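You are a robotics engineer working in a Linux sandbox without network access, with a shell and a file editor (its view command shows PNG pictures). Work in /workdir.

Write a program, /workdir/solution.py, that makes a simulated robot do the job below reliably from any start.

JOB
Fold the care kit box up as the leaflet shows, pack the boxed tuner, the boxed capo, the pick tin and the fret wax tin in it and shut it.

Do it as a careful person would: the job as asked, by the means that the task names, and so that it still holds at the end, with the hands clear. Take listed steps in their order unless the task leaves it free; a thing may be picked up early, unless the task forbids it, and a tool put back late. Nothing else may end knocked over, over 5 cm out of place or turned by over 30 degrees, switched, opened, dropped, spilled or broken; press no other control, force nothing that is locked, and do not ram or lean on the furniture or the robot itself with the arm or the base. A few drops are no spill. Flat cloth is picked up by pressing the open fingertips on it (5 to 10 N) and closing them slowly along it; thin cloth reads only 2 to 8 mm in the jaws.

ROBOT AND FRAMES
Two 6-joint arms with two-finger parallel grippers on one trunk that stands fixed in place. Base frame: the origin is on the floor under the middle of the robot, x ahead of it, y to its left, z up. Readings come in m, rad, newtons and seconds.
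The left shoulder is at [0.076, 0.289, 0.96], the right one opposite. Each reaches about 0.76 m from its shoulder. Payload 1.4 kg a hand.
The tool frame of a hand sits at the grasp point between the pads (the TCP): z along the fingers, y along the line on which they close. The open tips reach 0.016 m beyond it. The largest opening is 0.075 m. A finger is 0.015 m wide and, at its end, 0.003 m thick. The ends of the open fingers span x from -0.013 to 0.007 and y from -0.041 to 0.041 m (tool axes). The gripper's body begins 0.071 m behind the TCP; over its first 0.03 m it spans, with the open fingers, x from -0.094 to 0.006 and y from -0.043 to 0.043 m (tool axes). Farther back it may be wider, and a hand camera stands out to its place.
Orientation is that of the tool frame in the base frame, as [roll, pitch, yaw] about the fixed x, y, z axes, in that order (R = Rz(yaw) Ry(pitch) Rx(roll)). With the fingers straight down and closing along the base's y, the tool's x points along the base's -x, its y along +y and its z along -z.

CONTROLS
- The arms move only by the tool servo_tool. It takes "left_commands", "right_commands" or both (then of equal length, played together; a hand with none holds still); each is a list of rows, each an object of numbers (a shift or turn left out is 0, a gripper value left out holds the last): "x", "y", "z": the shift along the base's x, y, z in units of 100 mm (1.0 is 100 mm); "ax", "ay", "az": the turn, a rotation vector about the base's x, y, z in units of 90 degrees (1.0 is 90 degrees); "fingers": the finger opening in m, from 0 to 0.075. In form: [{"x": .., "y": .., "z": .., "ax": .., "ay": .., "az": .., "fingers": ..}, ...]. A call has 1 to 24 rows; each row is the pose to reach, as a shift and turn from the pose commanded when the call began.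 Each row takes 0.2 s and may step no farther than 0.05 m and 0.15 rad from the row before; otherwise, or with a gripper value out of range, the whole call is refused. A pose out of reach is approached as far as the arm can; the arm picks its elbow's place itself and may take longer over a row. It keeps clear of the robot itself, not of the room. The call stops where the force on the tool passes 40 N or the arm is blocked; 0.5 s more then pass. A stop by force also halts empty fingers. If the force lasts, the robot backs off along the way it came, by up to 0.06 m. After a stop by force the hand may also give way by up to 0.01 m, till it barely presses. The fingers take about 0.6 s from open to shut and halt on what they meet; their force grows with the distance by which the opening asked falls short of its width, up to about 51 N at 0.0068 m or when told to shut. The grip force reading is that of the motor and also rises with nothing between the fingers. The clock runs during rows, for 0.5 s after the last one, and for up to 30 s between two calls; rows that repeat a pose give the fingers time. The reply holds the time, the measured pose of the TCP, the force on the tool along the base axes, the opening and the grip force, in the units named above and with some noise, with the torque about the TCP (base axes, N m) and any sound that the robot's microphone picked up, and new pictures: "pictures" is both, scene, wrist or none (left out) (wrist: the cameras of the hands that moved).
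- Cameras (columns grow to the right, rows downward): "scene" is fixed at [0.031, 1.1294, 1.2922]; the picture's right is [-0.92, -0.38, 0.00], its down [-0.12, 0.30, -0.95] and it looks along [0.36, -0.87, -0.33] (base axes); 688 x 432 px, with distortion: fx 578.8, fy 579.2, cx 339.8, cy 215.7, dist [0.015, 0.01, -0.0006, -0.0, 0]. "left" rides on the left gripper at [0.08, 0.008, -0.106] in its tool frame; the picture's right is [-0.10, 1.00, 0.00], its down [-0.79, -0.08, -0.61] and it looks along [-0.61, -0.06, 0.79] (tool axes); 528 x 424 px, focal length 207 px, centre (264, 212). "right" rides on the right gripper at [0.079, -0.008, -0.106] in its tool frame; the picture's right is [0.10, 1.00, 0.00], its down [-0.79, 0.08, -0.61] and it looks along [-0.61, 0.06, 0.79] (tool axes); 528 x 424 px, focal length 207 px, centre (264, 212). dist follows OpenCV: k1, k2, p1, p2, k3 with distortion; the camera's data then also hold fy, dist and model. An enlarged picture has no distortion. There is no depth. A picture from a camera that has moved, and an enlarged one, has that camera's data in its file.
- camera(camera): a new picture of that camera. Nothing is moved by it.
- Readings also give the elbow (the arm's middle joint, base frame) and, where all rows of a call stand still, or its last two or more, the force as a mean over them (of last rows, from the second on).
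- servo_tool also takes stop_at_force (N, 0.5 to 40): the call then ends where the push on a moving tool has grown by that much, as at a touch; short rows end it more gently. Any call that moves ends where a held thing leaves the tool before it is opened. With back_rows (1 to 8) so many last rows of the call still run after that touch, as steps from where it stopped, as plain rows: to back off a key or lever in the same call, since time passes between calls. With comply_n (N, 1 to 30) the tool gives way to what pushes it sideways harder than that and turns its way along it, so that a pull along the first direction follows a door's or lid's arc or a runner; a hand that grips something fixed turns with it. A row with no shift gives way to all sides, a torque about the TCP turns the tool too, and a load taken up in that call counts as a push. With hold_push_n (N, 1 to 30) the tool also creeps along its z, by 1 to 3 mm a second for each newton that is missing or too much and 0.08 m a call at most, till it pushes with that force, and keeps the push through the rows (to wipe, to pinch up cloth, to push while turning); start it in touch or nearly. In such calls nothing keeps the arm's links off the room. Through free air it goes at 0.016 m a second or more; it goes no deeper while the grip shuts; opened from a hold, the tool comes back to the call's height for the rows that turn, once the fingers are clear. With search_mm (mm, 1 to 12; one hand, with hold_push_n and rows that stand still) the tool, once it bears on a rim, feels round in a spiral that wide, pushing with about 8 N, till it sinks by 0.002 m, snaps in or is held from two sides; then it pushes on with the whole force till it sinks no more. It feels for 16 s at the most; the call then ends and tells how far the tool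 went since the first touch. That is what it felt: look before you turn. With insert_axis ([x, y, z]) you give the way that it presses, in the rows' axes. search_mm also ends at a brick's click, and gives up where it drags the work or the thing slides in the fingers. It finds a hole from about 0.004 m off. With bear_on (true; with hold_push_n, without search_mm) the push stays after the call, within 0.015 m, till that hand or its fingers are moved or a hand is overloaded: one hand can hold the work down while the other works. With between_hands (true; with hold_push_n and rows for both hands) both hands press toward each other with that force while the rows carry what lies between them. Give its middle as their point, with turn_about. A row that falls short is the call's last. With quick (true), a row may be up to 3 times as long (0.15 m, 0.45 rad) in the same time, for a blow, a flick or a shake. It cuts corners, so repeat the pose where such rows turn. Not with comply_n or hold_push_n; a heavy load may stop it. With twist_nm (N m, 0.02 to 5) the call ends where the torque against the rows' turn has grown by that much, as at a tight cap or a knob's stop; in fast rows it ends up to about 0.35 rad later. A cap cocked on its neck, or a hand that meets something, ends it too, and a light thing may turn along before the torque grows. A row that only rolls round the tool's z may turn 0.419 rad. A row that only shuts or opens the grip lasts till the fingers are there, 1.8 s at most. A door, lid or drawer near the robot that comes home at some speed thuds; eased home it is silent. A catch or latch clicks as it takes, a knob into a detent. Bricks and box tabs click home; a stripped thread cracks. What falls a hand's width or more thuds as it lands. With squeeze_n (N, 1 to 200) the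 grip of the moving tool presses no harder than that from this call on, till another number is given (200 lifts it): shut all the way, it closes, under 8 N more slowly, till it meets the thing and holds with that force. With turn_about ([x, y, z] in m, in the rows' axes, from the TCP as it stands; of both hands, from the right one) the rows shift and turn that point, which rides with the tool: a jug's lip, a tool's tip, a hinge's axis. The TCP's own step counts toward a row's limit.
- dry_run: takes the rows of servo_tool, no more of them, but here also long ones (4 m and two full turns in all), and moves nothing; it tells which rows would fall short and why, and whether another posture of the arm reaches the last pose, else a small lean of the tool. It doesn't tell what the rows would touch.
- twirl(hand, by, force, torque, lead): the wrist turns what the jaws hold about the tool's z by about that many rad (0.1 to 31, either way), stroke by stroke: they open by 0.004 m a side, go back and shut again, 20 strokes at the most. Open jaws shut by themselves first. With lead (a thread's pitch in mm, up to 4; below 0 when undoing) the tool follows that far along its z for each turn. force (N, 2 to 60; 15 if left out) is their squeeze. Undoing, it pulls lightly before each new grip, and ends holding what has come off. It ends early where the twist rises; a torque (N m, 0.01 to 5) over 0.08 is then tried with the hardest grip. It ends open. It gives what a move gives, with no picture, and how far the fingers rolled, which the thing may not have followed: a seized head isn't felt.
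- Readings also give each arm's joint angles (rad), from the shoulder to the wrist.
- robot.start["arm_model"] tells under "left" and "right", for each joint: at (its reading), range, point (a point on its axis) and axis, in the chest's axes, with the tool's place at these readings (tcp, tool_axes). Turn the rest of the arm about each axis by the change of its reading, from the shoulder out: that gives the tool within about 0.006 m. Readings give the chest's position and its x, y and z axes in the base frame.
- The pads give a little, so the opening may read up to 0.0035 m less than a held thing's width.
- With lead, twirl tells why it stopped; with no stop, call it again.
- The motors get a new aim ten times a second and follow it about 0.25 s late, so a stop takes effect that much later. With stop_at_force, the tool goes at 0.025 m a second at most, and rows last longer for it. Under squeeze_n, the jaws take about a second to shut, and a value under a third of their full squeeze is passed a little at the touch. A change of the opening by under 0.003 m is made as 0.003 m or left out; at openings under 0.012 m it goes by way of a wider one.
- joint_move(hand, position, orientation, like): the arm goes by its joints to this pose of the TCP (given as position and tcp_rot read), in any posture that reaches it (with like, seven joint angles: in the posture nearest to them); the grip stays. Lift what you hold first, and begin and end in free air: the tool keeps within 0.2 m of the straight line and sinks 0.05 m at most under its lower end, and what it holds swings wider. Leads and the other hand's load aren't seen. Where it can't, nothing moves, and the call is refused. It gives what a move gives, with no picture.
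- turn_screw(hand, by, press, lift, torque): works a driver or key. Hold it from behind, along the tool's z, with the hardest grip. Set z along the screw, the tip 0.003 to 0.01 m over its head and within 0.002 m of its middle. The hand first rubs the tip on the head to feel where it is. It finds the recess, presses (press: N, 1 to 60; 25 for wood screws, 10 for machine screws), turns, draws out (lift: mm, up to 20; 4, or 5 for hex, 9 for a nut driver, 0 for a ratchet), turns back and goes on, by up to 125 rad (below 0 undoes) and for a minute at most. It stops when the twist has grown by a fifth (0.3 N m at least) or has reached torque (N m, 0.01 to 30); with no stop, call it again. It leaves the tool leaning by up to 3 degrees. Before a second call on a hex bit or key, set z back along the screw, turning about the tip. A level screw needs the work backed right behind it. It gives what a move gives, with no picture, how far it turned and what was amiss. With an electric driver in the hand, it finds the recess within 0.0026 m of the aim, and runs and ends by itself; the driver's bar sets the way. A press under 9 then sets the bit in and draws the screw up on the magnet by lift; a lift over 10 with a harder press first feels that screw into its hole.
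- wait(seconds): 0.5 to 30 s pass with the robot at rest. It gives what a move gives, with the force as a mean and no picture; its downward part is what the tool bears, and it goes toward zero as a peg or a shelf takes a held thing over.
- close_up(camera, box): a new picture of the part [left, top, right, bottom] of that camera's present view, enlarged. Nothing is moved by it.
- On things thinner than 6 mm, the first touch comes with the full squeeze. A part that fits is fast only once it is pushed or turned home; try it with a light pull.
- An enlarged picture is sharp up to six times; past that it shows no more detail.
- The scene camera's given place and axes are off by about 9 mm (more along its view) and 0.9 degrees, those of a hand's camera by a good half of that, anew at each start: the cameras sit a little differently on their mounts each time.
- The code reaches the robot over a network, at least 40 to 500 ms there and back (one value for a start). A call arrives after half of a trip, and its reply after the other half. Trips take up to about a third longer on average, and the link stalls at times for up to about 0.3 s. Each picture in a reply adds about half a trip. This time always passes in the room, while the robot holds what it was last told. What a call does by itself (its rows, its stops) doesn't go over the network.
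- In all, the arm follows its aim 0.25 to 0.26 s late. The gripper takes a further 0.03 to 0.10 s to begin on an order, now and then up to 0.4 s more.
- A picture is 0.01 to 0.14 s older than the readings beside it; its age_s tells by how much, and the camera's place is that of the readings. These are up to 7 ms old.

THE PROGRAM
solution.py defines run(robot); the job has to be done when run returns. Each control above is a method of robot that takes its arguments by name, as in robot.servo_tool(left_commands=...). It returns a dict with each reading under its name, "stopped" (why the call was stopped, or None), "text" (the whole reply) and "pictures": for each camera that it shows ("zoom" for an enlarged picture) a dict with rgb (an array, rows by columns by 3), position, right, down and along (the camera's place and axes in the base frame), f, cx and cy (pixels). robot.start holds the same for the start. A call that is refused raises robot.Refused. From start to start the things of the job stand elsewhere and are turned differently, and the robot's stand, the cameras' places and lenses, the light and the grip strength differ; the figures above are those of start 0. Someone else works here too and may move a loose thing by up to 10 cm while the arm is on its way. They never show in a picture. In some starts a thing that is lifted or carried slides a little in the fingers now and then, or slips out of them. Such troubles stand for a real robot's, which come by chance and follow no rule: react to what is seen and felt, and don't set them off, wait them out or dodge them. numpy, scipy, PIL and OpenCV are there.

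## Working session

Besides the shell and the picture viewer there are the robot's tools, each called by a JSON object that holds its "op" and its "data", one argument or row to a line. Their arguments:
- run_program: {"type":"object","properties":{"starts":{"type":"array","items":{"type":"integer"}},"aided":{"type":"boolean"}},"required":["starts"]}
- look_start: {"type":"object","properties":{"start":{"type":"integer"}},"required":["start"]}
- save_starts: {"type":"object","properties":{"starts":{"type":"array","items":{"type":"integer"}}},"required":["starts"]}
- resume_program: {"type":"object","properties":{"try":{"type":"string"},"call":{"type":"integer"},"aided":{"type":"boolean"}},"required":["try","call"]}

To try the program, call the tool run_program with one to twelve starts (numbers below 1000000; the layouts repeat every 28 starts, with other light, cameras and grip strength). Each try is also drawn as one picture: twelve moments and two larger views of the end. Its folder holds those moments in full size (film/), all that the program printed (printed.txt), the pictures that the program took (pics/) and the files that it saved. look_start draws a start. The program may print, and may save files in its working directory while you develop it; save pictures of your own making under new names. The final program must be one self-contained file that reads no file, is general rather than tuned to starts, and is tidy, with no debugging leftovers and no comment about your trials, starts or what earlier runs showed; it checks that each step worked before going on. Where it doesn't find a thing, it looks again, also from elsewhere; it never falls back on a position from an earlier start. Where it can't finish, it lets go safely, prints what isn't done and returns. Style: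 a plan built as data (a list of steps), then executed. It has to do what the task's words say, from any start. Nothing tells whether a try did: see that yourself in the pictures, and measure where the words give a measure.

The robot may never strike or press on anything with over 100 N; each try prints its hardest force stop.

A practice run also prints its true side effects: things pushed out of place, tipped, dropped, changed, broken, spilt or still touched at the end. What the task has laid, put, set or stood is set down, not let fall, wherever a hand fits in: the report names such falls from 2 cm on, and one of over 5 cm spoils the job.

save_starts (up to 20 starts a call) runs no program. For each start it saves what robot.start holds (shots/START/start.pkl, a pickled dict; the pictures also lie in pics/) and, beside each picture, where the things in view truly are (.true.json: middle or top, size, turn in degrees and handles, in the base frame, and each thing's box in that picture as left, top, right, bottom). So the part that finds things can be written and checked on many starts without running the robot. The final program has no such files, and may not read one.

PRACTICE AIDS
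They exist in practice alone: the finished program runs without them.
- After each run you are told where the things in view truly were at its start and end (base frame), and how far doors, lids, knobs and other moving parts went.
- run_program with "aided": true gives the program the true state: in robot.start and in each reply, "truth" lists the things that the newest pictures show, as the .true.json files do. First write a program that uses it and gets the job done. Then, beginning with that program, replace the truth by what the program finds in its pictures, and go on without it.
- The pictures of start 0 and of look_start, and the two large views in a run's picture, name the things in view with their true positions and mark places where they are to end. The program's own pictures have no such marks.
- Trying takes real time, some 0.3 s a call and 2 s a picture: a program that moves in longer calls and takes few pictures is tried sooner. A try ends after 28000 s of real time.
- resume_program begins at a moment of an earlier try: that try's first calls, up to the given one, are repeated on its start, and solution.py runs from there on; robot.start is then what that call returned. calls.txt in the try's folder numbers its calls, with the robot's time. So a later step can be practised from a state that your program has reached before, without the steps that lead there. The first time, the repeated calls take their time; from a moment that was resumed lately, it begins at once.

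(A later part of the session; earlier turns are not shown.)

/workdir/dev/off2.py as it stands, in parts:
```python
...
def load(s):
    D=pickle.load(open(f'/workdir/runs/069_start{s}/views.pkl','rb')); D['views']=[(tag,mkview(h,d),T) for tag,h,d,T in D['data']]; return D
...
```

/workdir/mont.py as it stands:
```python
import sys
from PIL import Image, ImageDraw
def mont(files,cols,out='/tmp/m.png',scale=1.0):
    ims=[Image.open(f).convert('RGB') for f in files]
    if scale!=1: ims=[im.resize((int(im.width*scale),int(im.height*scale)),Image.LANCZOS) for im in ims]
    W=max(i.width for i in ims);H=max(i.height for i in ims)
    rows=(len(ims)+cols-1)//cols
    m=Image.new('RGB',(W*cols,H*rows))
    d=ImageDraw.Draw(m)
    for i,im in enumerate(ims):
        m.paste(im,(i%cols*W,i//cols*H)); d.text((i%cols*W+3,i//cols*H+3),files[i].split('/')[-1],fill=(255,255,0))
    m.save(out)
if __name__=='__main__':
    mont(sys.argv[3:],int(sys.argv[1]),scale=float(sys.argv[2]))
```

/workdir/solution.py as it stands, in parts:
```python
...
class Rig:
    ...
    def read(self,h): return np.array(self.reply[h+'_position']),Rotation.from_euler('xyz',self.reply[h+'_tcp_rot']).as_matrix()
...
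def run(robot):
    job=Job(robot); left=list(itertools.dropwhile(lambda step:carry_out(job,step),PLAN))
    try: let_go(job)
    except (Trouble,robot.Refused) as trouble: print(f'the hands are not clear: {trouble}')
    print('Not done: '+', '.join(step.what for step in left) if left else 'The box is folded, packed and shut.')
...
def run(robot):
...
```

```bash
cd /workdir && for s in 2 10 7; do echo == $s; sed -n '/^16 roll/,/measure/p' runs/089_start$s/log.txt | grep -E '#f| f |TROUBLE|click|stopped|measure' | cut -c1-330 | tail -n +8; done
```

```text
== 2
    #f 353 l True want [-20.  50.  48.] is [-22.  54.  46.] [2. 1. 2.]
    #f 357 l True want [-20.  46.  45.] is [-25.  50.  44.] [ 2. -0.  3.]
    #f 361 l True want [-20.  44.  40.] is [-25.  47.  42.] [-3.  3.  4.]
    #f 363 l True want [-20.  48.  33.] is [-20.  45.  31.] [-6.  3.  4.]
    #f 367 l True want [-20.  49.  32.] is [-18.  44.  30.] [ 3. -6.  0.]
    #f 369 l True want [-20.  49.  32.] is [-19.  46.  32.] [ 2. -8.  1.]
    #f 370 l True want [-20.  49.  32.] is [-20.  46.  32.] [ 1. -8.  0.]
    #f 371 l True want [-20.  49.  32.] is [-19.  48.  32.] [-1. -5.  2.]
    #f 372 l True want [-20.  49.  32.] is [-19.  50.  34.] [-3. -2.  2.]
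    #f 373 l True want [-20.  49.  32.] is [-20.  50.  32.] [-2. -4.  1.]
    #f 374 l True want [-20.  49.  32.] is [-21.  50.  32.] [-3. -2.  1.]
    #f 375 l True want [-20.  49.  32.] is [-21.  51.  31.] [-2. -3.  0.]
    #f 376 l True want [-20.  49.  31.] is [-20.  51.  33.] [-4.  1.  3.]
    #f 377 l True want [-20.  52.  28.] is [-20.  53.  29.] [ 1. -7.  3.]
    #f 378 l True want [37. 79. 56.] is [38. 77. 54.] [ 2. -7.  1.]
    #f 382 l True want [37. 79. 54.] is [38. 75. 52.] [-2. -4.  8.]
    #f 386 l True want [37. 79. 54.] is [38. 75. 52.] [ -3. -10.  14.]
    #f 390 l True want [37. 78. 54.] is [39. 74. 51.] [ -3. -14.  18.]
    #f 394 l True want [37. 77. 53.] is [41. 72. 50.] [ -5. -12.  21.]
    #f 398 l True want [37. 76. 52.] is [42. 71. 50.] [  2. -14.  16.]
    #f 402 l True want [37. 74. 50.] is [41. 69. 49.] [  3. -11.  16.]
    # 404 servo l2 [379, 107, 804] F[-3, -2, 13] o66 stopped in row 2 (left hand): the arm was blocked (hand on something outside); the commanded pose is now the measured one 
== 10
    #f 324 l True want [-20.  50.  48.] is [-21.  54.  48.] [-1.  2.  3.]
    #f 328 l True want [-20.  46.  45.] is [-21.  48.  44.] [-1.  4.  6.]
    #f 329 l True want [-20.  44.  40.] is [-22.  43.  39.] [-3.  4.  4.]
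    #f 332 l True want [-20.  48.  33.] is [-21.  46.  32.] [ 0. -1.  4.]
    #f 336 l True want [-20.  49.  32.] is [-22.  47.  34.] [-3. -2.  0.]
    #f 338 l True want [-20.  49.  32.] is [-23.  48.  31.] [-0. -8.  2.]
    #f 340 l True want [-20.  49.  32.] is [-21.  49.  31.] [-1. -4.  1.]
    #f 344 l True want [-20.  49.  32.] is [-17.  50.  34.] [-2.  1.  3.]
    #f 345 l True want [-20.  49.  32.] is [-19.  49.  31.] [-0. -4.  2.]
    #f 347 l True want [-20.  49.  32.] is [-22.  48.  30.] [ 0. -4. -2.]
    #f 348 l True want [-20.  49.  32.] is [-22.  48.  31.] [ 0. -4. -1.]
    #f 349 l True want [-20.  49.  32.] is [-22.  48.  32.] [-2. -3. -1.]
    #f 351 l True want [-20.  49.  31.] is [-19.  50.  33.] [-4.  1.  5.]
    #f 352 l True want [-20.  52.  28.] is [-20.  51.  29.] [-2. -6.  6.]
    #f 356 l True want [37. 79. 56.] is [39. 75. 51.] [ 1. -5.  4.]
    #f 360 l True want [37. 79. 54.] is [40. 73. 50.] [ -0. -10.   8.]
    #f 364 l True want [37. 79. 54.] is [39. 73. 48.] [ -0. -10.  16.]
    #f 368 l True want [37. 78. 54.] is [40. 73. 48.] [  2. -15.  15.]
    #f 369 l True want [37. 77. 53.] is [38. 75. 47.] [  3. -17.  19.]
    #f 370 l True want [37. 76. 52.] is [38. 73. 46.] [  3. -17.  20.]
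    #f 374 l True want [37. 74. 50.] is [38. 72. 43.] [  2. -14.  23.]
    # 376 servo l2 [389, 82, 804] F[-6, -3, 15] o66 stopped in row 2 (left hand): the arm was blocked (hand on something outside); the commanded pose is now the measured one click, click
== 7
    #f 326 l True want [-20.  50.  48.] is [-21.  51.  46.] [ 3. -1.  2.]
    #f 330 l True want [-20.  46.  45.] is [-21.  48.  44.] [-1.  4.  6.]
    #f 331 l True want [-20.  44.  40.] is [-21.  44.  40.] [-4.  4.  5.]
    #f 333 l True want [-20.  48.  33.] is [-20.  47.  36.] [ 1. -1. 10.]
    #f 334 l True want [-20.  49.  32.] is [-21.  49.  30.] [ 3. -5. 11.]
    #f 338 l True want [-20.  49.  32.] is [-22.  49.  30.] [ 1. -3.  0.]
    #f 341 l True want [-20.  49.  32.] is [-22.  47.  31.] [-2.  0.  1.]
    #f 342 l True want [-20.  49.  32.] is [-20.  46.  30.] [-3.  1.  1.]
    #f 346 l True want [-20.  49.  32.] is [-18.  46.  32.] [ 2. -6.  2.]
    #f 347 l True want [-20.  49.  32.] is [-20.  47.  30.] [-2. -4. -0.]
    #f 348 l True want [-20.  49.  32.] is [-21.  48.  30.] [-1. -5. -1.]
    #f 349 l True want [-20.  49.  32.] is [-20.  50.  33.] [-2. -2. -2.]
    #f 352 l True want [-20.  49.  31.] is [-20.  52.  32.] [-0. -4.  4.]
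    #f 354 l True want [-20.  52.  28.] is [-19.  55.  28.] [-1. -1.  0.]
    #f 358 l True want [37. 79. 56.] is [38. 76. 52.] [-4. -0.  3.]
    #f 362 l True want [37. 79. 54.] is [39. 76. 51.] [-4. -7.  6.]
    #f 366 l True want [37. 79. 54.] is [40. 75. 50.] [-2. -7. 12.]
    #f 370 l True want [37. 78. 54.] is [39. 75. 49.] [  2. -12.  14.]
    #f 374 l True want [37. 77. 53.] is [40. 73. 48.] [ -2. -11.  16.]
    #f 378 l True want [37. 76. 52.] is [41. 71. 48.] [  2. -10.  16.]
    #f 379 l True want [37. 74. 50.] is [37. 75. 46.] [  6. -13.  19.]
    # 381 servo l2 [388, 101, 792] F[8, -14, 24] o66  click, click
  >> 381 heard click, click
    #f 383 l True want [37. 73. 49.] is [37. 71. 43.] [  5. -11.  25.]
  392 measure True [3, -1, 0] W=90/89 I=99/96 [405.0, 35.0, 0.0] 
```

```bash
cd /workdir && ls; ls runs | wc -l; ls runs | tr '\n' ' ' | cut -c1-1500; echo; for d in runs/*; do if grep -qi click $d/calls.txt $d/printed.txt $d/log.txt 2>/dev/null; then echo -n "$(basename $d) "; fi; done; echo; ls dev
```

```text
cal.pkl
dev
lg
log.jsonl
mk
mont.py
pics
runs
shots
show.py
sm
solution.py
src
start0
108
002_start4 003_start7 004_start8 005_start8 006_start8 007_start7 008_start8 009_start8 010_start8 011_start8 012_start7 013_start7 014_start7 015_start7 016_start7 017_start7 018_start7 019_start7 020_start7 021_start7 022_start8 023_start1 023_start10 023_start7 024_start10 025_start10 026_start10 027_start10 028_start10 029_start10 030_start10 031_start10 032_start10 033_start10 034_start10 035_start10 036_start10 037_start10 038_start10 039_start10 040_start10 041_start10 042_start10 043_start10 044_start10 045_start10 046_start10 047_start10 048_start10 049_start10 050_start10 051_start10 052_start10 053_start10 054_start10 055_start10 056_start10 057_start10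 058_start10 059_start10 060_start10 061_start10 062_start10 063_start10 064_start10 065_start10 066_start10 067_start10 068_start10 069_start11 069_start13 069_start2 069_start3 069_start4 069_start9 070_start0 071_start0 072_start0 073_start0 074_start0 075_start1 075_start2 075_start4 075_start6 076_start0 077_start0 078_start0 079_start0 080_start0 081_start1 081_start3 081_start4 081_start6 082_start3 083_start6 084_start3 085_start6 086_start3 087_start3 088_start3 089_start1 089_start10 089_start2 089_start4 089_start5 089_start7 089_start8 089_start9 

058_start10 059_start10 071_start0 081_start1 081_start4 081_start6 084_start3 087_start3 089_start10 089_start7 089_start8 
bench.py
bench_spot.py
cal1.py
cal2.py
cal3.py
dbg.py
e1.py
e10.py
e11.py
e12.py
e13.py
e2.py
e20.py
e21.py
e22.py
e23.py
e24.py
e25.py
e26.py
e27.py
e28.py
e29.py
e3.py
e30.py
e31.py
e32.py
e33.py
e34.py
e4.py
e40.py
e5.py
e6.py
e7.py
e8.py
e9.py
f_fold.py
f_fold_v1.py
fake.py
geo.py
geo2.py
kin.py
lib0.py
lib1.py
mock.py
off.py
off2.py
src_v1
sub.py
vis0.py
x_plan.py
x_pry.py
```

```bash
cd /workdir && grep -il 'pinch\|cage' dev/e*.py | tr '\n' ' '; echo; for f in dev/e2[5-9].py dev/e3[0-1].py; do echo "--- $f $(wc -l <$f)"; head -3 $f | cut -c1-200; done; ls runs/089_start2 | tr '\n' ' ' | cut -c1-600; python3 mont.py 2 1 runs/089_start2/fit_41*.jpg runs/089_start2/fit_45*.jpg
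```

```text
--- dev/e25.py 19
def run(robot):
    j=Dbg(robot); rig=j.rig; h='left'; y=35; ly=22; L=48; C=86.5
    def G(x,z,g=0.04,F=(0,0,0)): return tip_goal(j.at(x,y,z),j.R@hand_axes(-90,0,ly),g,1,F)
--- dev/e26.py 11
def run(robot):
    j=Folder(robot); rig=j.rig
    A=[('left',35),('right',-35)]
--- dev/e27.py 14
def run(robot):
    j=Folder(robot); rig=j.rig; h='left'; name='N'; width=0.048; finger=-1
    j.travel('left',tip_goal(j.at(20,40,110),j.axes(-90,0,10),OPEN),look=True); print(j.track('left'),j.t)
--- dev/e28.py 15
def run(robot):
    j=Folder(robot); rig=j.rig
    j.travel('left',tip_goal(j.at(20,40,110),j.axes(-90,0,10),OPEN),look=True); print(j.track('left'),j.t)
--- dev/e29.py 4
def run(robot):
    j=Folder(robot); rig=j.rig; j.park('left')
    for name in('FF','NF','FB','NB'): j.fold_ear(name,135); j.mark(name)
--- dev/e30.py 9
def run(robot):
    j=Folder(robot); rig=j.rig
    if j.stage=='upright':
--- dev/e31.py 4
def run(robot):
    j=Folder(robot); rig=j.rig
    j.roll_front(); j.mark('front')
calls.txt film film.png fit_020.jpg fit_069.jpg fit_085.jpg fit_104.jpg fit_122.jpg fit_137.jpg fit_161.jpg fit_177.jpg fit_194.jpg fit_216.jpg fit_229.jpg fit_244.jpg fit_262.jpg fit_280.jpg fit_296.jpg fit_308.jpg fit_320.jpg fit_413.jpg fit_453.jpg fit_487.jpg fit_520.jpg fit_561.jpg keep_020_measure.pkl keep_025_spotcapo.pkl keep_025_spotktin.pkl keep_025_spottuner.pkl keep_025_spotxtin.pkl keep_027_spottuner.pkl keep_037_spottuner.pkl keep_040_spotktin.pkl keep_051_spotktin.pkl keep_055_confirm.pkl keep_069_measure.pkl keep_071_confirm.pkl keep_073_confirm.pkl keep_085_measure.pkl keep_08
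```

View /tmp/m.png

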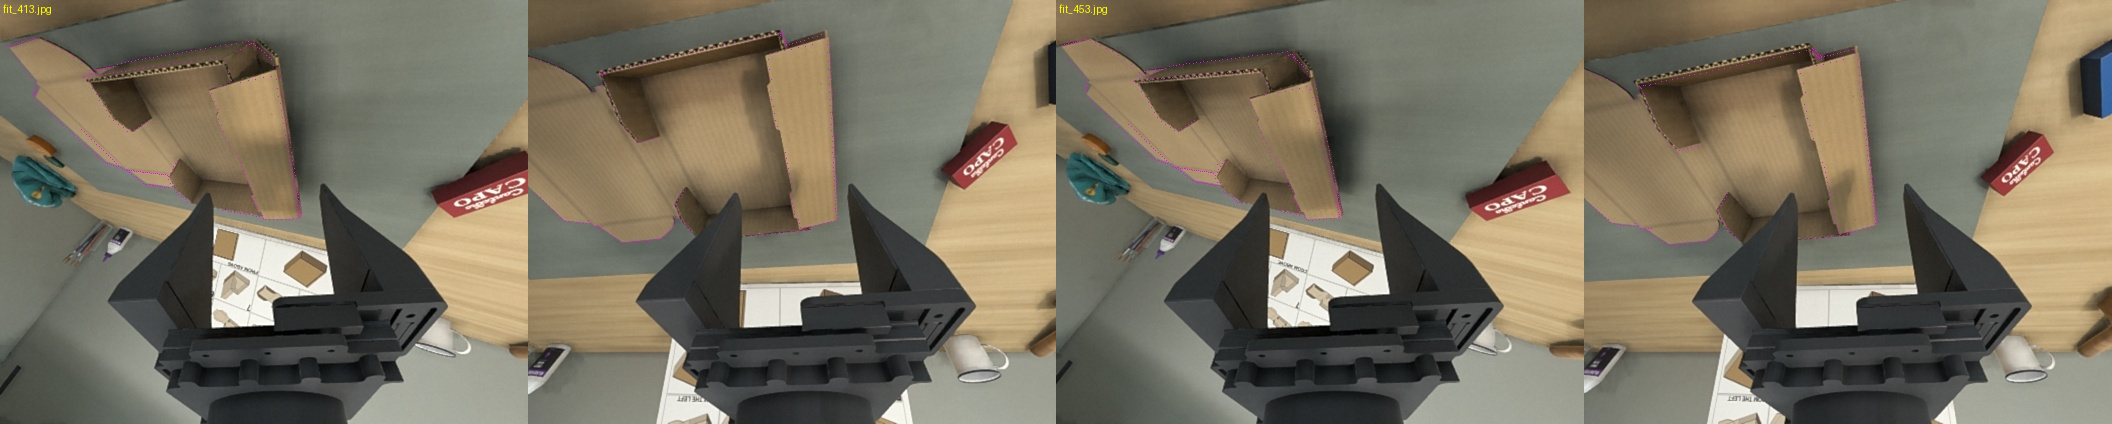

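```bash
cd /workdir && for r in 050 051 052 053 054 055 056 057; do echo "--- $r"; python3 - $r <<'E'
import sys,glob,re
s=open(glob.glob(f'runs/{sys.argv[1]}*/solution.py')[0]).read()
i=s.rfind('def run(robot)'); print(s[i:][:520].replace('\n    ','\n '))
E
done; tail -n 30 runs/057_start10/printed.txt | cut -c1-170
```

```text
--- 050
def run(robot):
 j=Folder(robot); rig=j.rig
 if j.stage=='upright':
     for top in(32,36):
         j.pry('I',0.0454,0.015,[('left',a) for a in(-22,22)],top); j.say('pried',None,'W T I')
         if j.angles['T']+j.angles['I']>10: break
     j.mark('Ip')
 j.roll_front(); j.mark('front')
 j.scene(); j.say('end',None,'F N FF NF FB NB')
RESUME= 'gASVIAgAAAAAAAB9lCiMBG5hbWWUjAJJcJSMAW6US4KMA2pvYpR9lCiMAVKUjBZudW1weS5fY29yZS5tdWx0aWFycmF5lIwMX3JlY29uc3RydWN0lJOUjAVudW1weZSMB25kYXJyYXmUk5RLAIWUQw
--- 051
def run(robot):
 j=Folder(robot); rig=j.rig
 if j.stage=='upright':
     for top in(32,36):
         j.pry('I',0.0454,0.015,[('left',a) for a in(-22,22)],top); j.say('pried',None,'W T I')
         if j.angles['T']+j.angles['I']>10: break
     j.mark('Ip')
 j.roll_front(); j.mark('front')
 j.scene(); j.say('end',None,'F N FF NF FB NB')
RESUME= 'gASVIAgAAAAAAAB9lCiMBG5hbWWUjAJJcJSMAW6US4KMA2pvYpR9lCiMAVKUjBZudW1weS5fY29yZS5tdWx0aWFycmF5lIwMX3JlY29uc3RydWN0lJOUjAVudW1weZSMB25kYXJyYXmUk5RLAIWUQw
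--- 052
def run(robot):
 j=Folder(robot); rig=j.rig
 j.roll_front(); j.mark('front')
 j.scene(); j.say('end',None,'W T I F N FF NF FB NB')
RESUME= 'gASVIAgAAAAAAAB9lCiMBG5hbWWUjAJJcJSMAW6US4KMA2pvYpR9lCiMAVKUjBZudW1weS5fY29yZS5tdWx0aWFycmF5lIwMX3JlY29uc3RydWN0lJOUjAVudW1weZSMB25kYXJyYXmUk5RLAIWUQwFilIeUUpQoSwFLA0sDhpRoCowFZHR5cGWUk5SMAmY4lImIh5RSlChLA4wBPJROTk5K/////0r/////SwB0lGKJQ0iwneK3ZNbvP/0ZfB67xLk/AAAAAAAAAAD9GXweu8S5v7Cd4rdk1u8/AAAAAAAAAAAAAAAAAAAAAAAAAAAAAAAAAAAAAAAA8D+UdJRijAF0lGgJaAxLAIWUaA6HlFKUKEsBSwO
--- 053
def run(robot):
 j=Folder(robot); rig=j.rig
 j.roll_front(); j.mark('front')
 j.scene(); j.say('end',None,'W T I F N FF NF FB NB')
RESUME= 'gASVIAgAAAAAAAB9lCiMBG5hbWWUjAJJcJSMAW6US4KMA2pvYpR9lCiMAVKUjBZudW1weS5fY29yZS5tdWx0aWFycmF5lIwMX3JlY29uc3RydWN0lJOUjAVudW1weZSMB25kYXJyYXmUk5RLAIWUQwFilIeUUpQoSwFLA0sDhpRoCowFZHR5cGWUk5SMAmY4lImIh5RSlChLA4wBPJROTk5K/////0r/////SwB0lGKJQ0iwneK3ZNbvP/0ZfB67xLk/AAAAAAAAAAD9GXweu8S5v7Cd4rdk1u8/AAAAAAAAAAAAAAAAAAAAAAAAAAAAAAAAAAAAAAAA8D+UdJRijAF0lGgJaAxLAIWUaA6HlFKUKEsBSwO
--- 054
def run(robot):
 j=Folder(robot); rig=j.rig
 j.roll_front(); j.mark('front')
 j.scene(); j.say('end',None,'W T I F N FF NF FB NB')
RESUME= 'gASVIAgAAAAAAAB9lCiMBG5hbWWUjAJJcJSMAW6US4KMA2pvYpR9lCiMAVKUjBZudW1weS5fY29yZS5tdWx0aWFycmF5lIwMX3JlY29uc3RydWN0lJOUjAVudW1weZSMB25kYXJyYXmUk5RLAIWUQwFilIeUUpQoSwFLA0sDhpRoCowFZHR5cGWUk5SMAmY4lImIh5RSlChLA4wBPJROTk5K/////0r/////SwB0lGKJQ0iwneK3ZNbvP/0ZfB67xLk/AAAAAAAAAAD9GXweu8S5v7Cd4rdk1u8/AAAAAAAAAAAAAAAAAAAAAAAAAAAAAAAAAAAAAAAA8D+UdJRijAF0lGgJaAxLAIWUaA6HlFKUKEsBSwO
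--- 055
def run(robot):
 j=Folder(robot); rig=j.rig
 if j.stage!='rolled': j.roll_front(); j.mark('rolled')
 j.lock_front(); j.mark('front')
 j.scene(); j.say('end',None,'W T I F N FF NF FB NB')
RESUME= 'gASVOQgAAAAAAAB9lCiMBG5hbWWUjAZob29rZWSUjAFulEukjANqb2KUfZQojAFSlIwWbnVtcHkuX2NvcmUubXVsdGlhcnJheZSMDF9yZWNvbnN0cnVjdJSTlIwFbnVtcHmUjAduZGFycmF5lJOUSwCFlEMBYpSHlFKUKEsBSwNLA4aUaAqMBWR0eXBllJOUjAJmOJSJiIeUUpQoSwOMATyUTk5OSv////9K/////0sAdJRiiUNIsJ3it2TW7z/9GXweu8S5PwAAAAAAAAAA/Rl8HrvEub+wneK3ZNbvPwAAAAAAAAAAAAAA
--- 056
def run(robot):
 j=Folder(robot); rig=j.rig
 j.roll_front(); j.mark('front')
 j.scene(); j.say('end',None,'W T I F N FF NF FB NB')
RESUME= 'gASVIAgAAAAAAAB9lCiMBG5hbWWUjAJJcJSMAW6US4KMA2pvYpR9lCiMAVKUjBZudW1weS5fY29yZS5tdWx0aWFycmF5lIwMX3JlY29uc3RydWN0lJOUjAVudW1weZSMB25kYXJyYXmUk5RLAIWUQwFilIeUUpQoSwFLA0sDhpRoCowFZHR5cGWUk5SMAmY4lImIh5RSlChLA4wBPJROTk5K/////0r/////SwB0lGKJQ0iwneK3ZNbvP/0ZfB67xLk/AAAAAAAAAAD9GXweu8S5v7Cd4rdk1u8/AAAAAAAAAAAAAAAAAAAAAAAAAAAAAAAAAAAAAAAA8D+UdJRijAF0lGgJaAxLAIWUaA6HlFKUKEsBSwO
--- 057
def run(robot):
 j=Folder(robot); rig=j.rig
 j.roll_front(); j.mark('front')
 j.scene(); j.say('end',None,'W T I F N FF NF FB NB')
RESUME= 'gASVIwgAAAAAAAB9lCiMBG5hbWWUjAVyaXNlbpSMAW6US56MA2pvYpR9lCiMAVKUjBZudW1weS5fY29yZS5tdWx0aWFycmF5lIwMX3JlY29uc3RydWN0lJOUjAVudW1weZSMB25kYXJyYXmUk5RLAIWUQwFilIeUUpQoSwFLA0sDhpRoCowFZHR5cGWUk5SMAmY4lImIh5RSlChLA4wBPJROTk5K/////0r/////SwB0lGKJQ0iwneK3ZNbvP/0ZfB67xLk/AAAAAAAAAAD9GXweu8S5v7Cd4rdk1u8/AAAAAAAAAAAAAAAAAAAAAAAAAAAAAAAAAAAAAAAA8D+UdJRijAF0lGgJaAxLAIWUaA6HlFKUKEs
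167 roll [-20.   51.8  49.8][-21.3  55.1  48.4] A[-20.   57.8  49. ]: tip[-12.7  54.3  48.9] F[-3 -1  4] o0 g44 W=83 T=20 I=86 F=? N=81 FF=88 NF=88 box(389,28,-6)
169 roll [-20.   51.1  48.2][-21.   51.9  46.9] A[-21.   51.9  46.9]: tip[-2.2 60.1 52.9] F[ 4 -6  3] o20 g0 W=86 T=20 I=89 F=? N=81 FF=89 NF=89 box(389,28,-6)
174 roll [-20.   50.6  45.5][-18.6  53.8  47.3] A[-18.7  53.7  47.2]: tip[16.5 70.9 64.9] F[-5  2  3] o42 g0 W=85 T=18 I=91 F=? N=82 FF=89 NF=88 box(389,28,-6)
179 roll [-20.   50.1  41.2][-18.8  53.5  42.9] A[-18.8  53.5  42.9]: tip[32.8 79.3 74. ] F[-4  3  4] o65 g0 W=86 T=19 I=98 F=? N=? FF=89 NF=89 box(389,28,-6)
183 roll [-20.   51.1  32.8][-18.8  52.1  32.6] A[-18.8  52.1  32.6]: tip[33.  77.9 63.3] F[-2  2  3] o65 g0 W=89 T=19 I=112 F=? N=84 FF=89 NF=89 box(389,28,-6)
185 roll [-20.   53.2  28.5][-19.2  53.1  29. ] A[-19.2  53.   28.9]: tip[33.8 75.9 59.8] F[-1 -4  6] o65 g0 W=90 T=22 I=116 F=? N=85 FF=90 NF=90 box(389,28,-6)
190 roll [37. 75. 54.][38.5 63.8 44.6] A[-17.1  45.7  15. ]: tip[37.  67.2 44.4] F[-6 -7 14] o65 g0 W=88 T=18 I=114 F=85 N=85 FF=89 NF=89 box(392,30,-7 tilt 1)
195 roll [37. 74. 54.][34.2 64.6 27.7] A[-23.7  51.    0.1]: tip[33.3 67.1 27.7] F[-5 -7 14] o65 g0 W=90 T=25 I=127 F=87 N=87 FF=90 NF=90 box(392,39,-6)
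Traceback (most recent call last):
  File "solution.py", line 732, in run
    j.roll_front(); j.mark('front')
    ~~~~~~~~~~~~^^
  File "solution.py", line 724, in roll_front
    go(press,limit=36,loose=Z)
    ~~^^^^^^^^^^^^^^^^^^^^^^^^
  File "solution.py", line 717, in go
    ok=rig.follow(h,g,**how); rig.robot.camera(camera=h); p,R=rig.pose(h); self.say(f'roll {self.local(g.p+g.R@g.at)}{self.local(p+R@g.at)} A{self.local(p+R@vec(0.005,-ri
  File "solution.py", line 337, in follow
    self.play({h:[self.row(h,goal,self.trim[h])]},1,False,None)
    ~~~~~~~~~^^^^^^^^^^^^^^^^^^^^^^^^^^^^^^^^^^^^^^^^^^^^^^^^^^
  File "solution.py", line 367, in play
    raise Trouble(why or 'an arm fell short of its path')
<run_path>.Trouble: stopped in row 2 (left hand): the force on the tool passed its limit at 42 N (the readings are from after the stop); the commanded pose is now the mea
```

```bash
cd /workdir && python3 - <<'E'
import glob,re
s=open(glob.glob('runs/055*/solution.py')[0]).read()
i=s.find('def lock_front'); print(s[i:s.find('\n    def ',i+20)][:2200])
E
cut -c1-190 runs/055_start10/printed.txt | tail -22; grep -h -i -o '.\{80\}tab.\{120\}' start0/pics/*.json shots/0/pics/*.true.json | head -3; python3 - <<'E'
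import json
for t in json.load(open('/workdir/shots/0/pics/000_scene.true.json'))['things']:
    if 'box' in t['name'] and any(k in t['name'] for k in('wall','top')) or t['name']=='care kit box': print({k:v for k,v in t.items() if k not in('box','box_px')})
E
```

```text
def lock_front(self):
        """One finger folds the inner wall in while the other presses on the wall's top, till the tabs click."""
        rig=self.rig; h='left'; span=0.068
        def stand(inside,top_y,drop,force,finger):
            dy=min(top_y-(inside-self.t)@self.R[:,1],0.018); across=self.R@unit(vec(np.sqrt(span**2-dy**2-drop**2),dy,drop)); x=unit(np.cross(Z,across))
            R=np.array([x,across,np.cross(x,across)]).T; low=vec(0.005,-span/2-0.0015,TIP)
            return Goal(inside-R@low,R,span-0.003,force,low if finger<0 else vec(-0.003,span/2-0.0015,TIP))
        def on_inner(wall,top,inner,push):
            s=Swing(self.frames(W=wall,T=top,I=inner),'I',-28)
            return stand(s.back(inner,0.03)+Z*0.015*max(0,sin(wall+top+inner)),0.08,0.03,s.way(inner)*push,-1)
        tuck=[on_inner(*k) for k in((52,25,72,0),(62,25,72,2),(72,25,72,2),(79,25,74,3),(82,26,85,4),(84,28,98,5),(86,30,110,5),(88,36,116,5))]
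        press=[stand(self.at(-28,y,z),0.079,drop,self.R@vec(0,-4,-down),1) for y,z,drop,down in((62,22,0.03,8),(65,20,0.03,14),(68,19,0.03,18),(71,18,0.03,20),(74,18,0.03,22))]
        h,hold,_=self.pair([(0,h,[tuck[0].shifted(Z*0.05),tuck[0],tuck[3],tuck[-1],press[-1]],0)],[('base',0,-45),('L',-20,-170),('L',-20,-240)],[self.frames()])
        print('hold',self.local(hold.p),np.degrees(rotvec(hold.R@DOWN)).round())
        self.travel(h,tuck[0].shifted(Z*0.03)); self.press(OTHER[h],hold,15)
        for g in tuck:
            ok=rig.follow(h,[g]); rig.robot.camera(camera=h); self.say(f'lock {self.local(g.p+g.R@g.at)}',h,'W T I F N FF NF',-1)
        self.mark('landed')
        for g in press:
            rig.move(**{h:g},step=0.008,hold=2,look=True); self.say(f'press {self.local(rig.tip(h,1))}',h,'W T I F N FF NF',-1)
        rig.robot.wait(seconds=3)
        back=[g.but(force=(0,0,0)).shifted(Z*0.004) for g in tuck[:3:-1]]
        rig.move(**{h:back+[back[-1].shifted(Z*0.07)]},step=0.008,look=True); self.say('free',h,'W T I F N FF NF',-1)
        self.cheat(); print(self.track(h),self.t)
        self.park(OTHER[h],h)
def run(robot):
    j=Folder(robot); rig=j.rig
    if j.stage!='rolled': j.roll_front(); j.mark('rolled')
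    j.lock_front
179 lock [-28.   72.   65.5]: tip[-23.1  64.4  65.5] F[-3  4  0] o65 g0 W=52 T=33 I=72 F=? N=? FF=80 NF=84 box(390,29,-6)
181 lock [-28.   61.3  61.3]: tip[-21.3  55.4  63. ] F[-2  3  1] o65 g0 W=51 T=33 I=72 F=? N=? FF=80 NF=84 box(389,29,-6)
186 lock [-28.   54.1  55.6]: tip[-22.2  47.   57.5] F[ 2 -3  6] o65 g0 W=60 T=34 I=75 F=? N=? FF=90 NF=96 box(389,29,-6)
189 lock [-28.   51.5  47.5]: tip[-22.4  44.8  47.7] F[-2  1  6] o65 g0 W=61 T=35 I=85 F=? N=89 FF=89 NF=98 box(389,29,-6)
192 lock [-28.   52.2  39.1]: tip[-23.3  46.2  46. ] F[-6 -6 24] o64 g0 W=61 T=32 I=89 F=? N=90 FF=88 NF=98 box(389,29,-6)
194 lock [-28.   54.9  32.2]: tip[-23.7  47.6  42.7] F[-9 -9 29] o64 g0 W=61 T=30 I=92 F=? N=91 FF=88 NF=97 box(390,29,-6)
Traceback (most recent call last):
  File "solution.py", line 759, in run
    j.lock_front(); j.mark('front')
    ~~~~~~~~~~~~^^
  File "solution.py", line 747, in lock_front
    ok=rig.follow(h,[g]); rig.robot.camera(camera=h); self.say(f'lock {self.local(g.p+g.R@g.at)}',h,'W T I F N FF NF',-1)
  File "solution.py", line 339, in follow
    self.play({h:[self.row(h,goal,self.trim[h])]},1,False,None)
    ~~~~~~~~~^^^^^^^^^^^^^^^^^^^^^^^^^^^^^^^^^^^^^^^^^^^^^^^^^^
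  File "solution.py", line 369, in play
    raise Trouble(why or 'an arm fell short of its path')
<run_path>.Trouble: stopped in row 2 (left hand): the force on the tool passed its limit at 44 N (the readings are from after the stop); the commanded pose is now the measured one
{'name': 'care kit box', 'centre': [0.486, 0.025, 0.754], 'size': [0.173, 0.153, 0.003], 'yaw': 180.0, 'tilt': 0, 'foot_top_z': [0.753, 0.756]}
{'name': 'care kit box front wall', 'centre': [0.486, 0.126, 0.754], 'moves': 'turns', 'axis': [1.0, 0.0, 0.0], 'pivot': [0.486, 0.102, 0.754], 'now': -0.0, 'shut_open': [90.0, 0.0]}
{'name': 'care kit box wall top', 'centre': [0.486, 0.154, 0.754], 'moves': 'turns', 'axis': [1.0, 0.0, 0.0], 'pivot': [0.486, 0.15, 0.754], 'now': -0.0, 'shut_open': [90.0, 0.0]}
{'name': 'care kit box inner wall', 'centre': [0.486, 0.18, 0.754], 'handles': [[0.486, 0.196, 0.754]], 'moves': 'turns', 'axis': [1.0, 0.0, 0.0], 'pivot': [0.486, 0.157, 0.754], 'now': 0.0, 'shut_open': [90.0, 0.0]}
{'name': 'care kit box back wall', 'centre': [0.486, -0.075, 0.754], 'moves': 'turns', 'axis': [-1.0, 0.0, 0.0], 'pivot': [0.486, -0.051, 0.754], 'now': -0.0, 'shut_open': [90.0, 0.0]}
```

```bash
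cd /workdir && for s in 5 7; do echo == $s; sed -n '/^16 roll/,/measure/p' runs/089_start$s/log.txt | cut -c1-130 | grep -E '#f| f |confirm|l[0-9][0-9] |measure' | head -14; done; python3 mont.py 2 1 runs/089_start5/fit_3[0-9]*.jpg; ls runs/089_start5/fit_3*
```

```text
== 5
    # 316 servo l13 [363, 234, 822] F[0, 0, 1] o0  
  317 confirm [0.1, 1.2, -0.0] [1, 3, 0]
    # 322 servo l16 [366, 178, 809] F[1, 1, -4] o0  
    #f 325 l True want [-20. 134.  40.] is [-21. 132.  41.] [ 4.  1. -2.]
    #f 326 l True want [-20. 121.  54.] is [-19. 123.  53.] [ 1.  2. -3.]
    #f 328 l True want [-20. 103.  66.] is [-19. 103.  67.] [-0.  0. -1.]
    #f 329 l True want [-20.  82.  72.] is [-17.  82.  72.] [-5.  2. -0.]
    #f 331 l True want [-20.  63.  70.] is [-20.  66.  70.] [ 2. -0.  2.]
    #f 333 l True want [-20.  57.  62.] is [-20.  58.  61.] [-4.  3.  0.]
    #f 335 l True want [-20.  54.  52.] is [-21.  56.  52.] [-3.  2.  0.]
    #f 341 l True want [-20.  50.  48.] is [-20.  48.  48.] [-5.  2.  0.]
    #f 342 l True want [-20.  46.  45.] is [-20.  46.  44.] [-5.  5.  2.]
    #f 343 l True want [-20.  44.  40.] is [-19.  46.  40.] [-4.  3.  1.]
    #f 346 l True want [-20.  48.  33.] is [-21.  50.  33.] [1. 1. 1.]
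== 7
    # 297 servo l13 [387, 226, 823] F[-5, -1, 1] o0  
  298 confirm [0.7, 1.3, -0.1] [-1, 0, 0]
    # 302 servo l16 [385, 169, 810] F[0, 2, -2] o0  
    #f 306 l True want [-20. 134.  40.] is [-24. 133.  41.] [ 4.  3. -1.]
    #f 308 l True want [-20. 121.  54.] is [-18. 122.  54.] [-2.  3. -3.]
    #f 312 l True want [-20. 103.  66.] is [-18. 104.  66.] [-2.  4.  2.]
    #f 314 l True want [-20.  82.  72.] is [-18.  80.  72.] [-3.  5.  4.]
    #f 315 l True want [-20.  63.  70.] is [-18.  63.  69.] [-3.  3.  3.]
    #f 316 l True want [-20.  57.  62.] is [-19.  58.  62.] [-4.  4.  4.]
    #f 318 l True want [-20.  54.  52.] is [-18.  52.  53.] [ 1.  0. 11.]
    #f 326 l True want [-20.  50.  48.] is [-21.  51.  46.] [ 3. -1.  2.]
    #f 330 l True want [-20.  46.  45.] is [-21.  48.  44.] [-1.  4.  6.]
    #f 331 l True want [-20.  44.  40.] is [-21.  44.  40.] [-4.  4.  5.]
    #f 333 l True want [-20.  48.  33.] is [-20.  47.  36.] [ 1. -1. 10.]
runs/089_start5/fit_301.jpg
runs/089_start5/fit_314.jpg
runs/089_start5/fit_380.jpg
```

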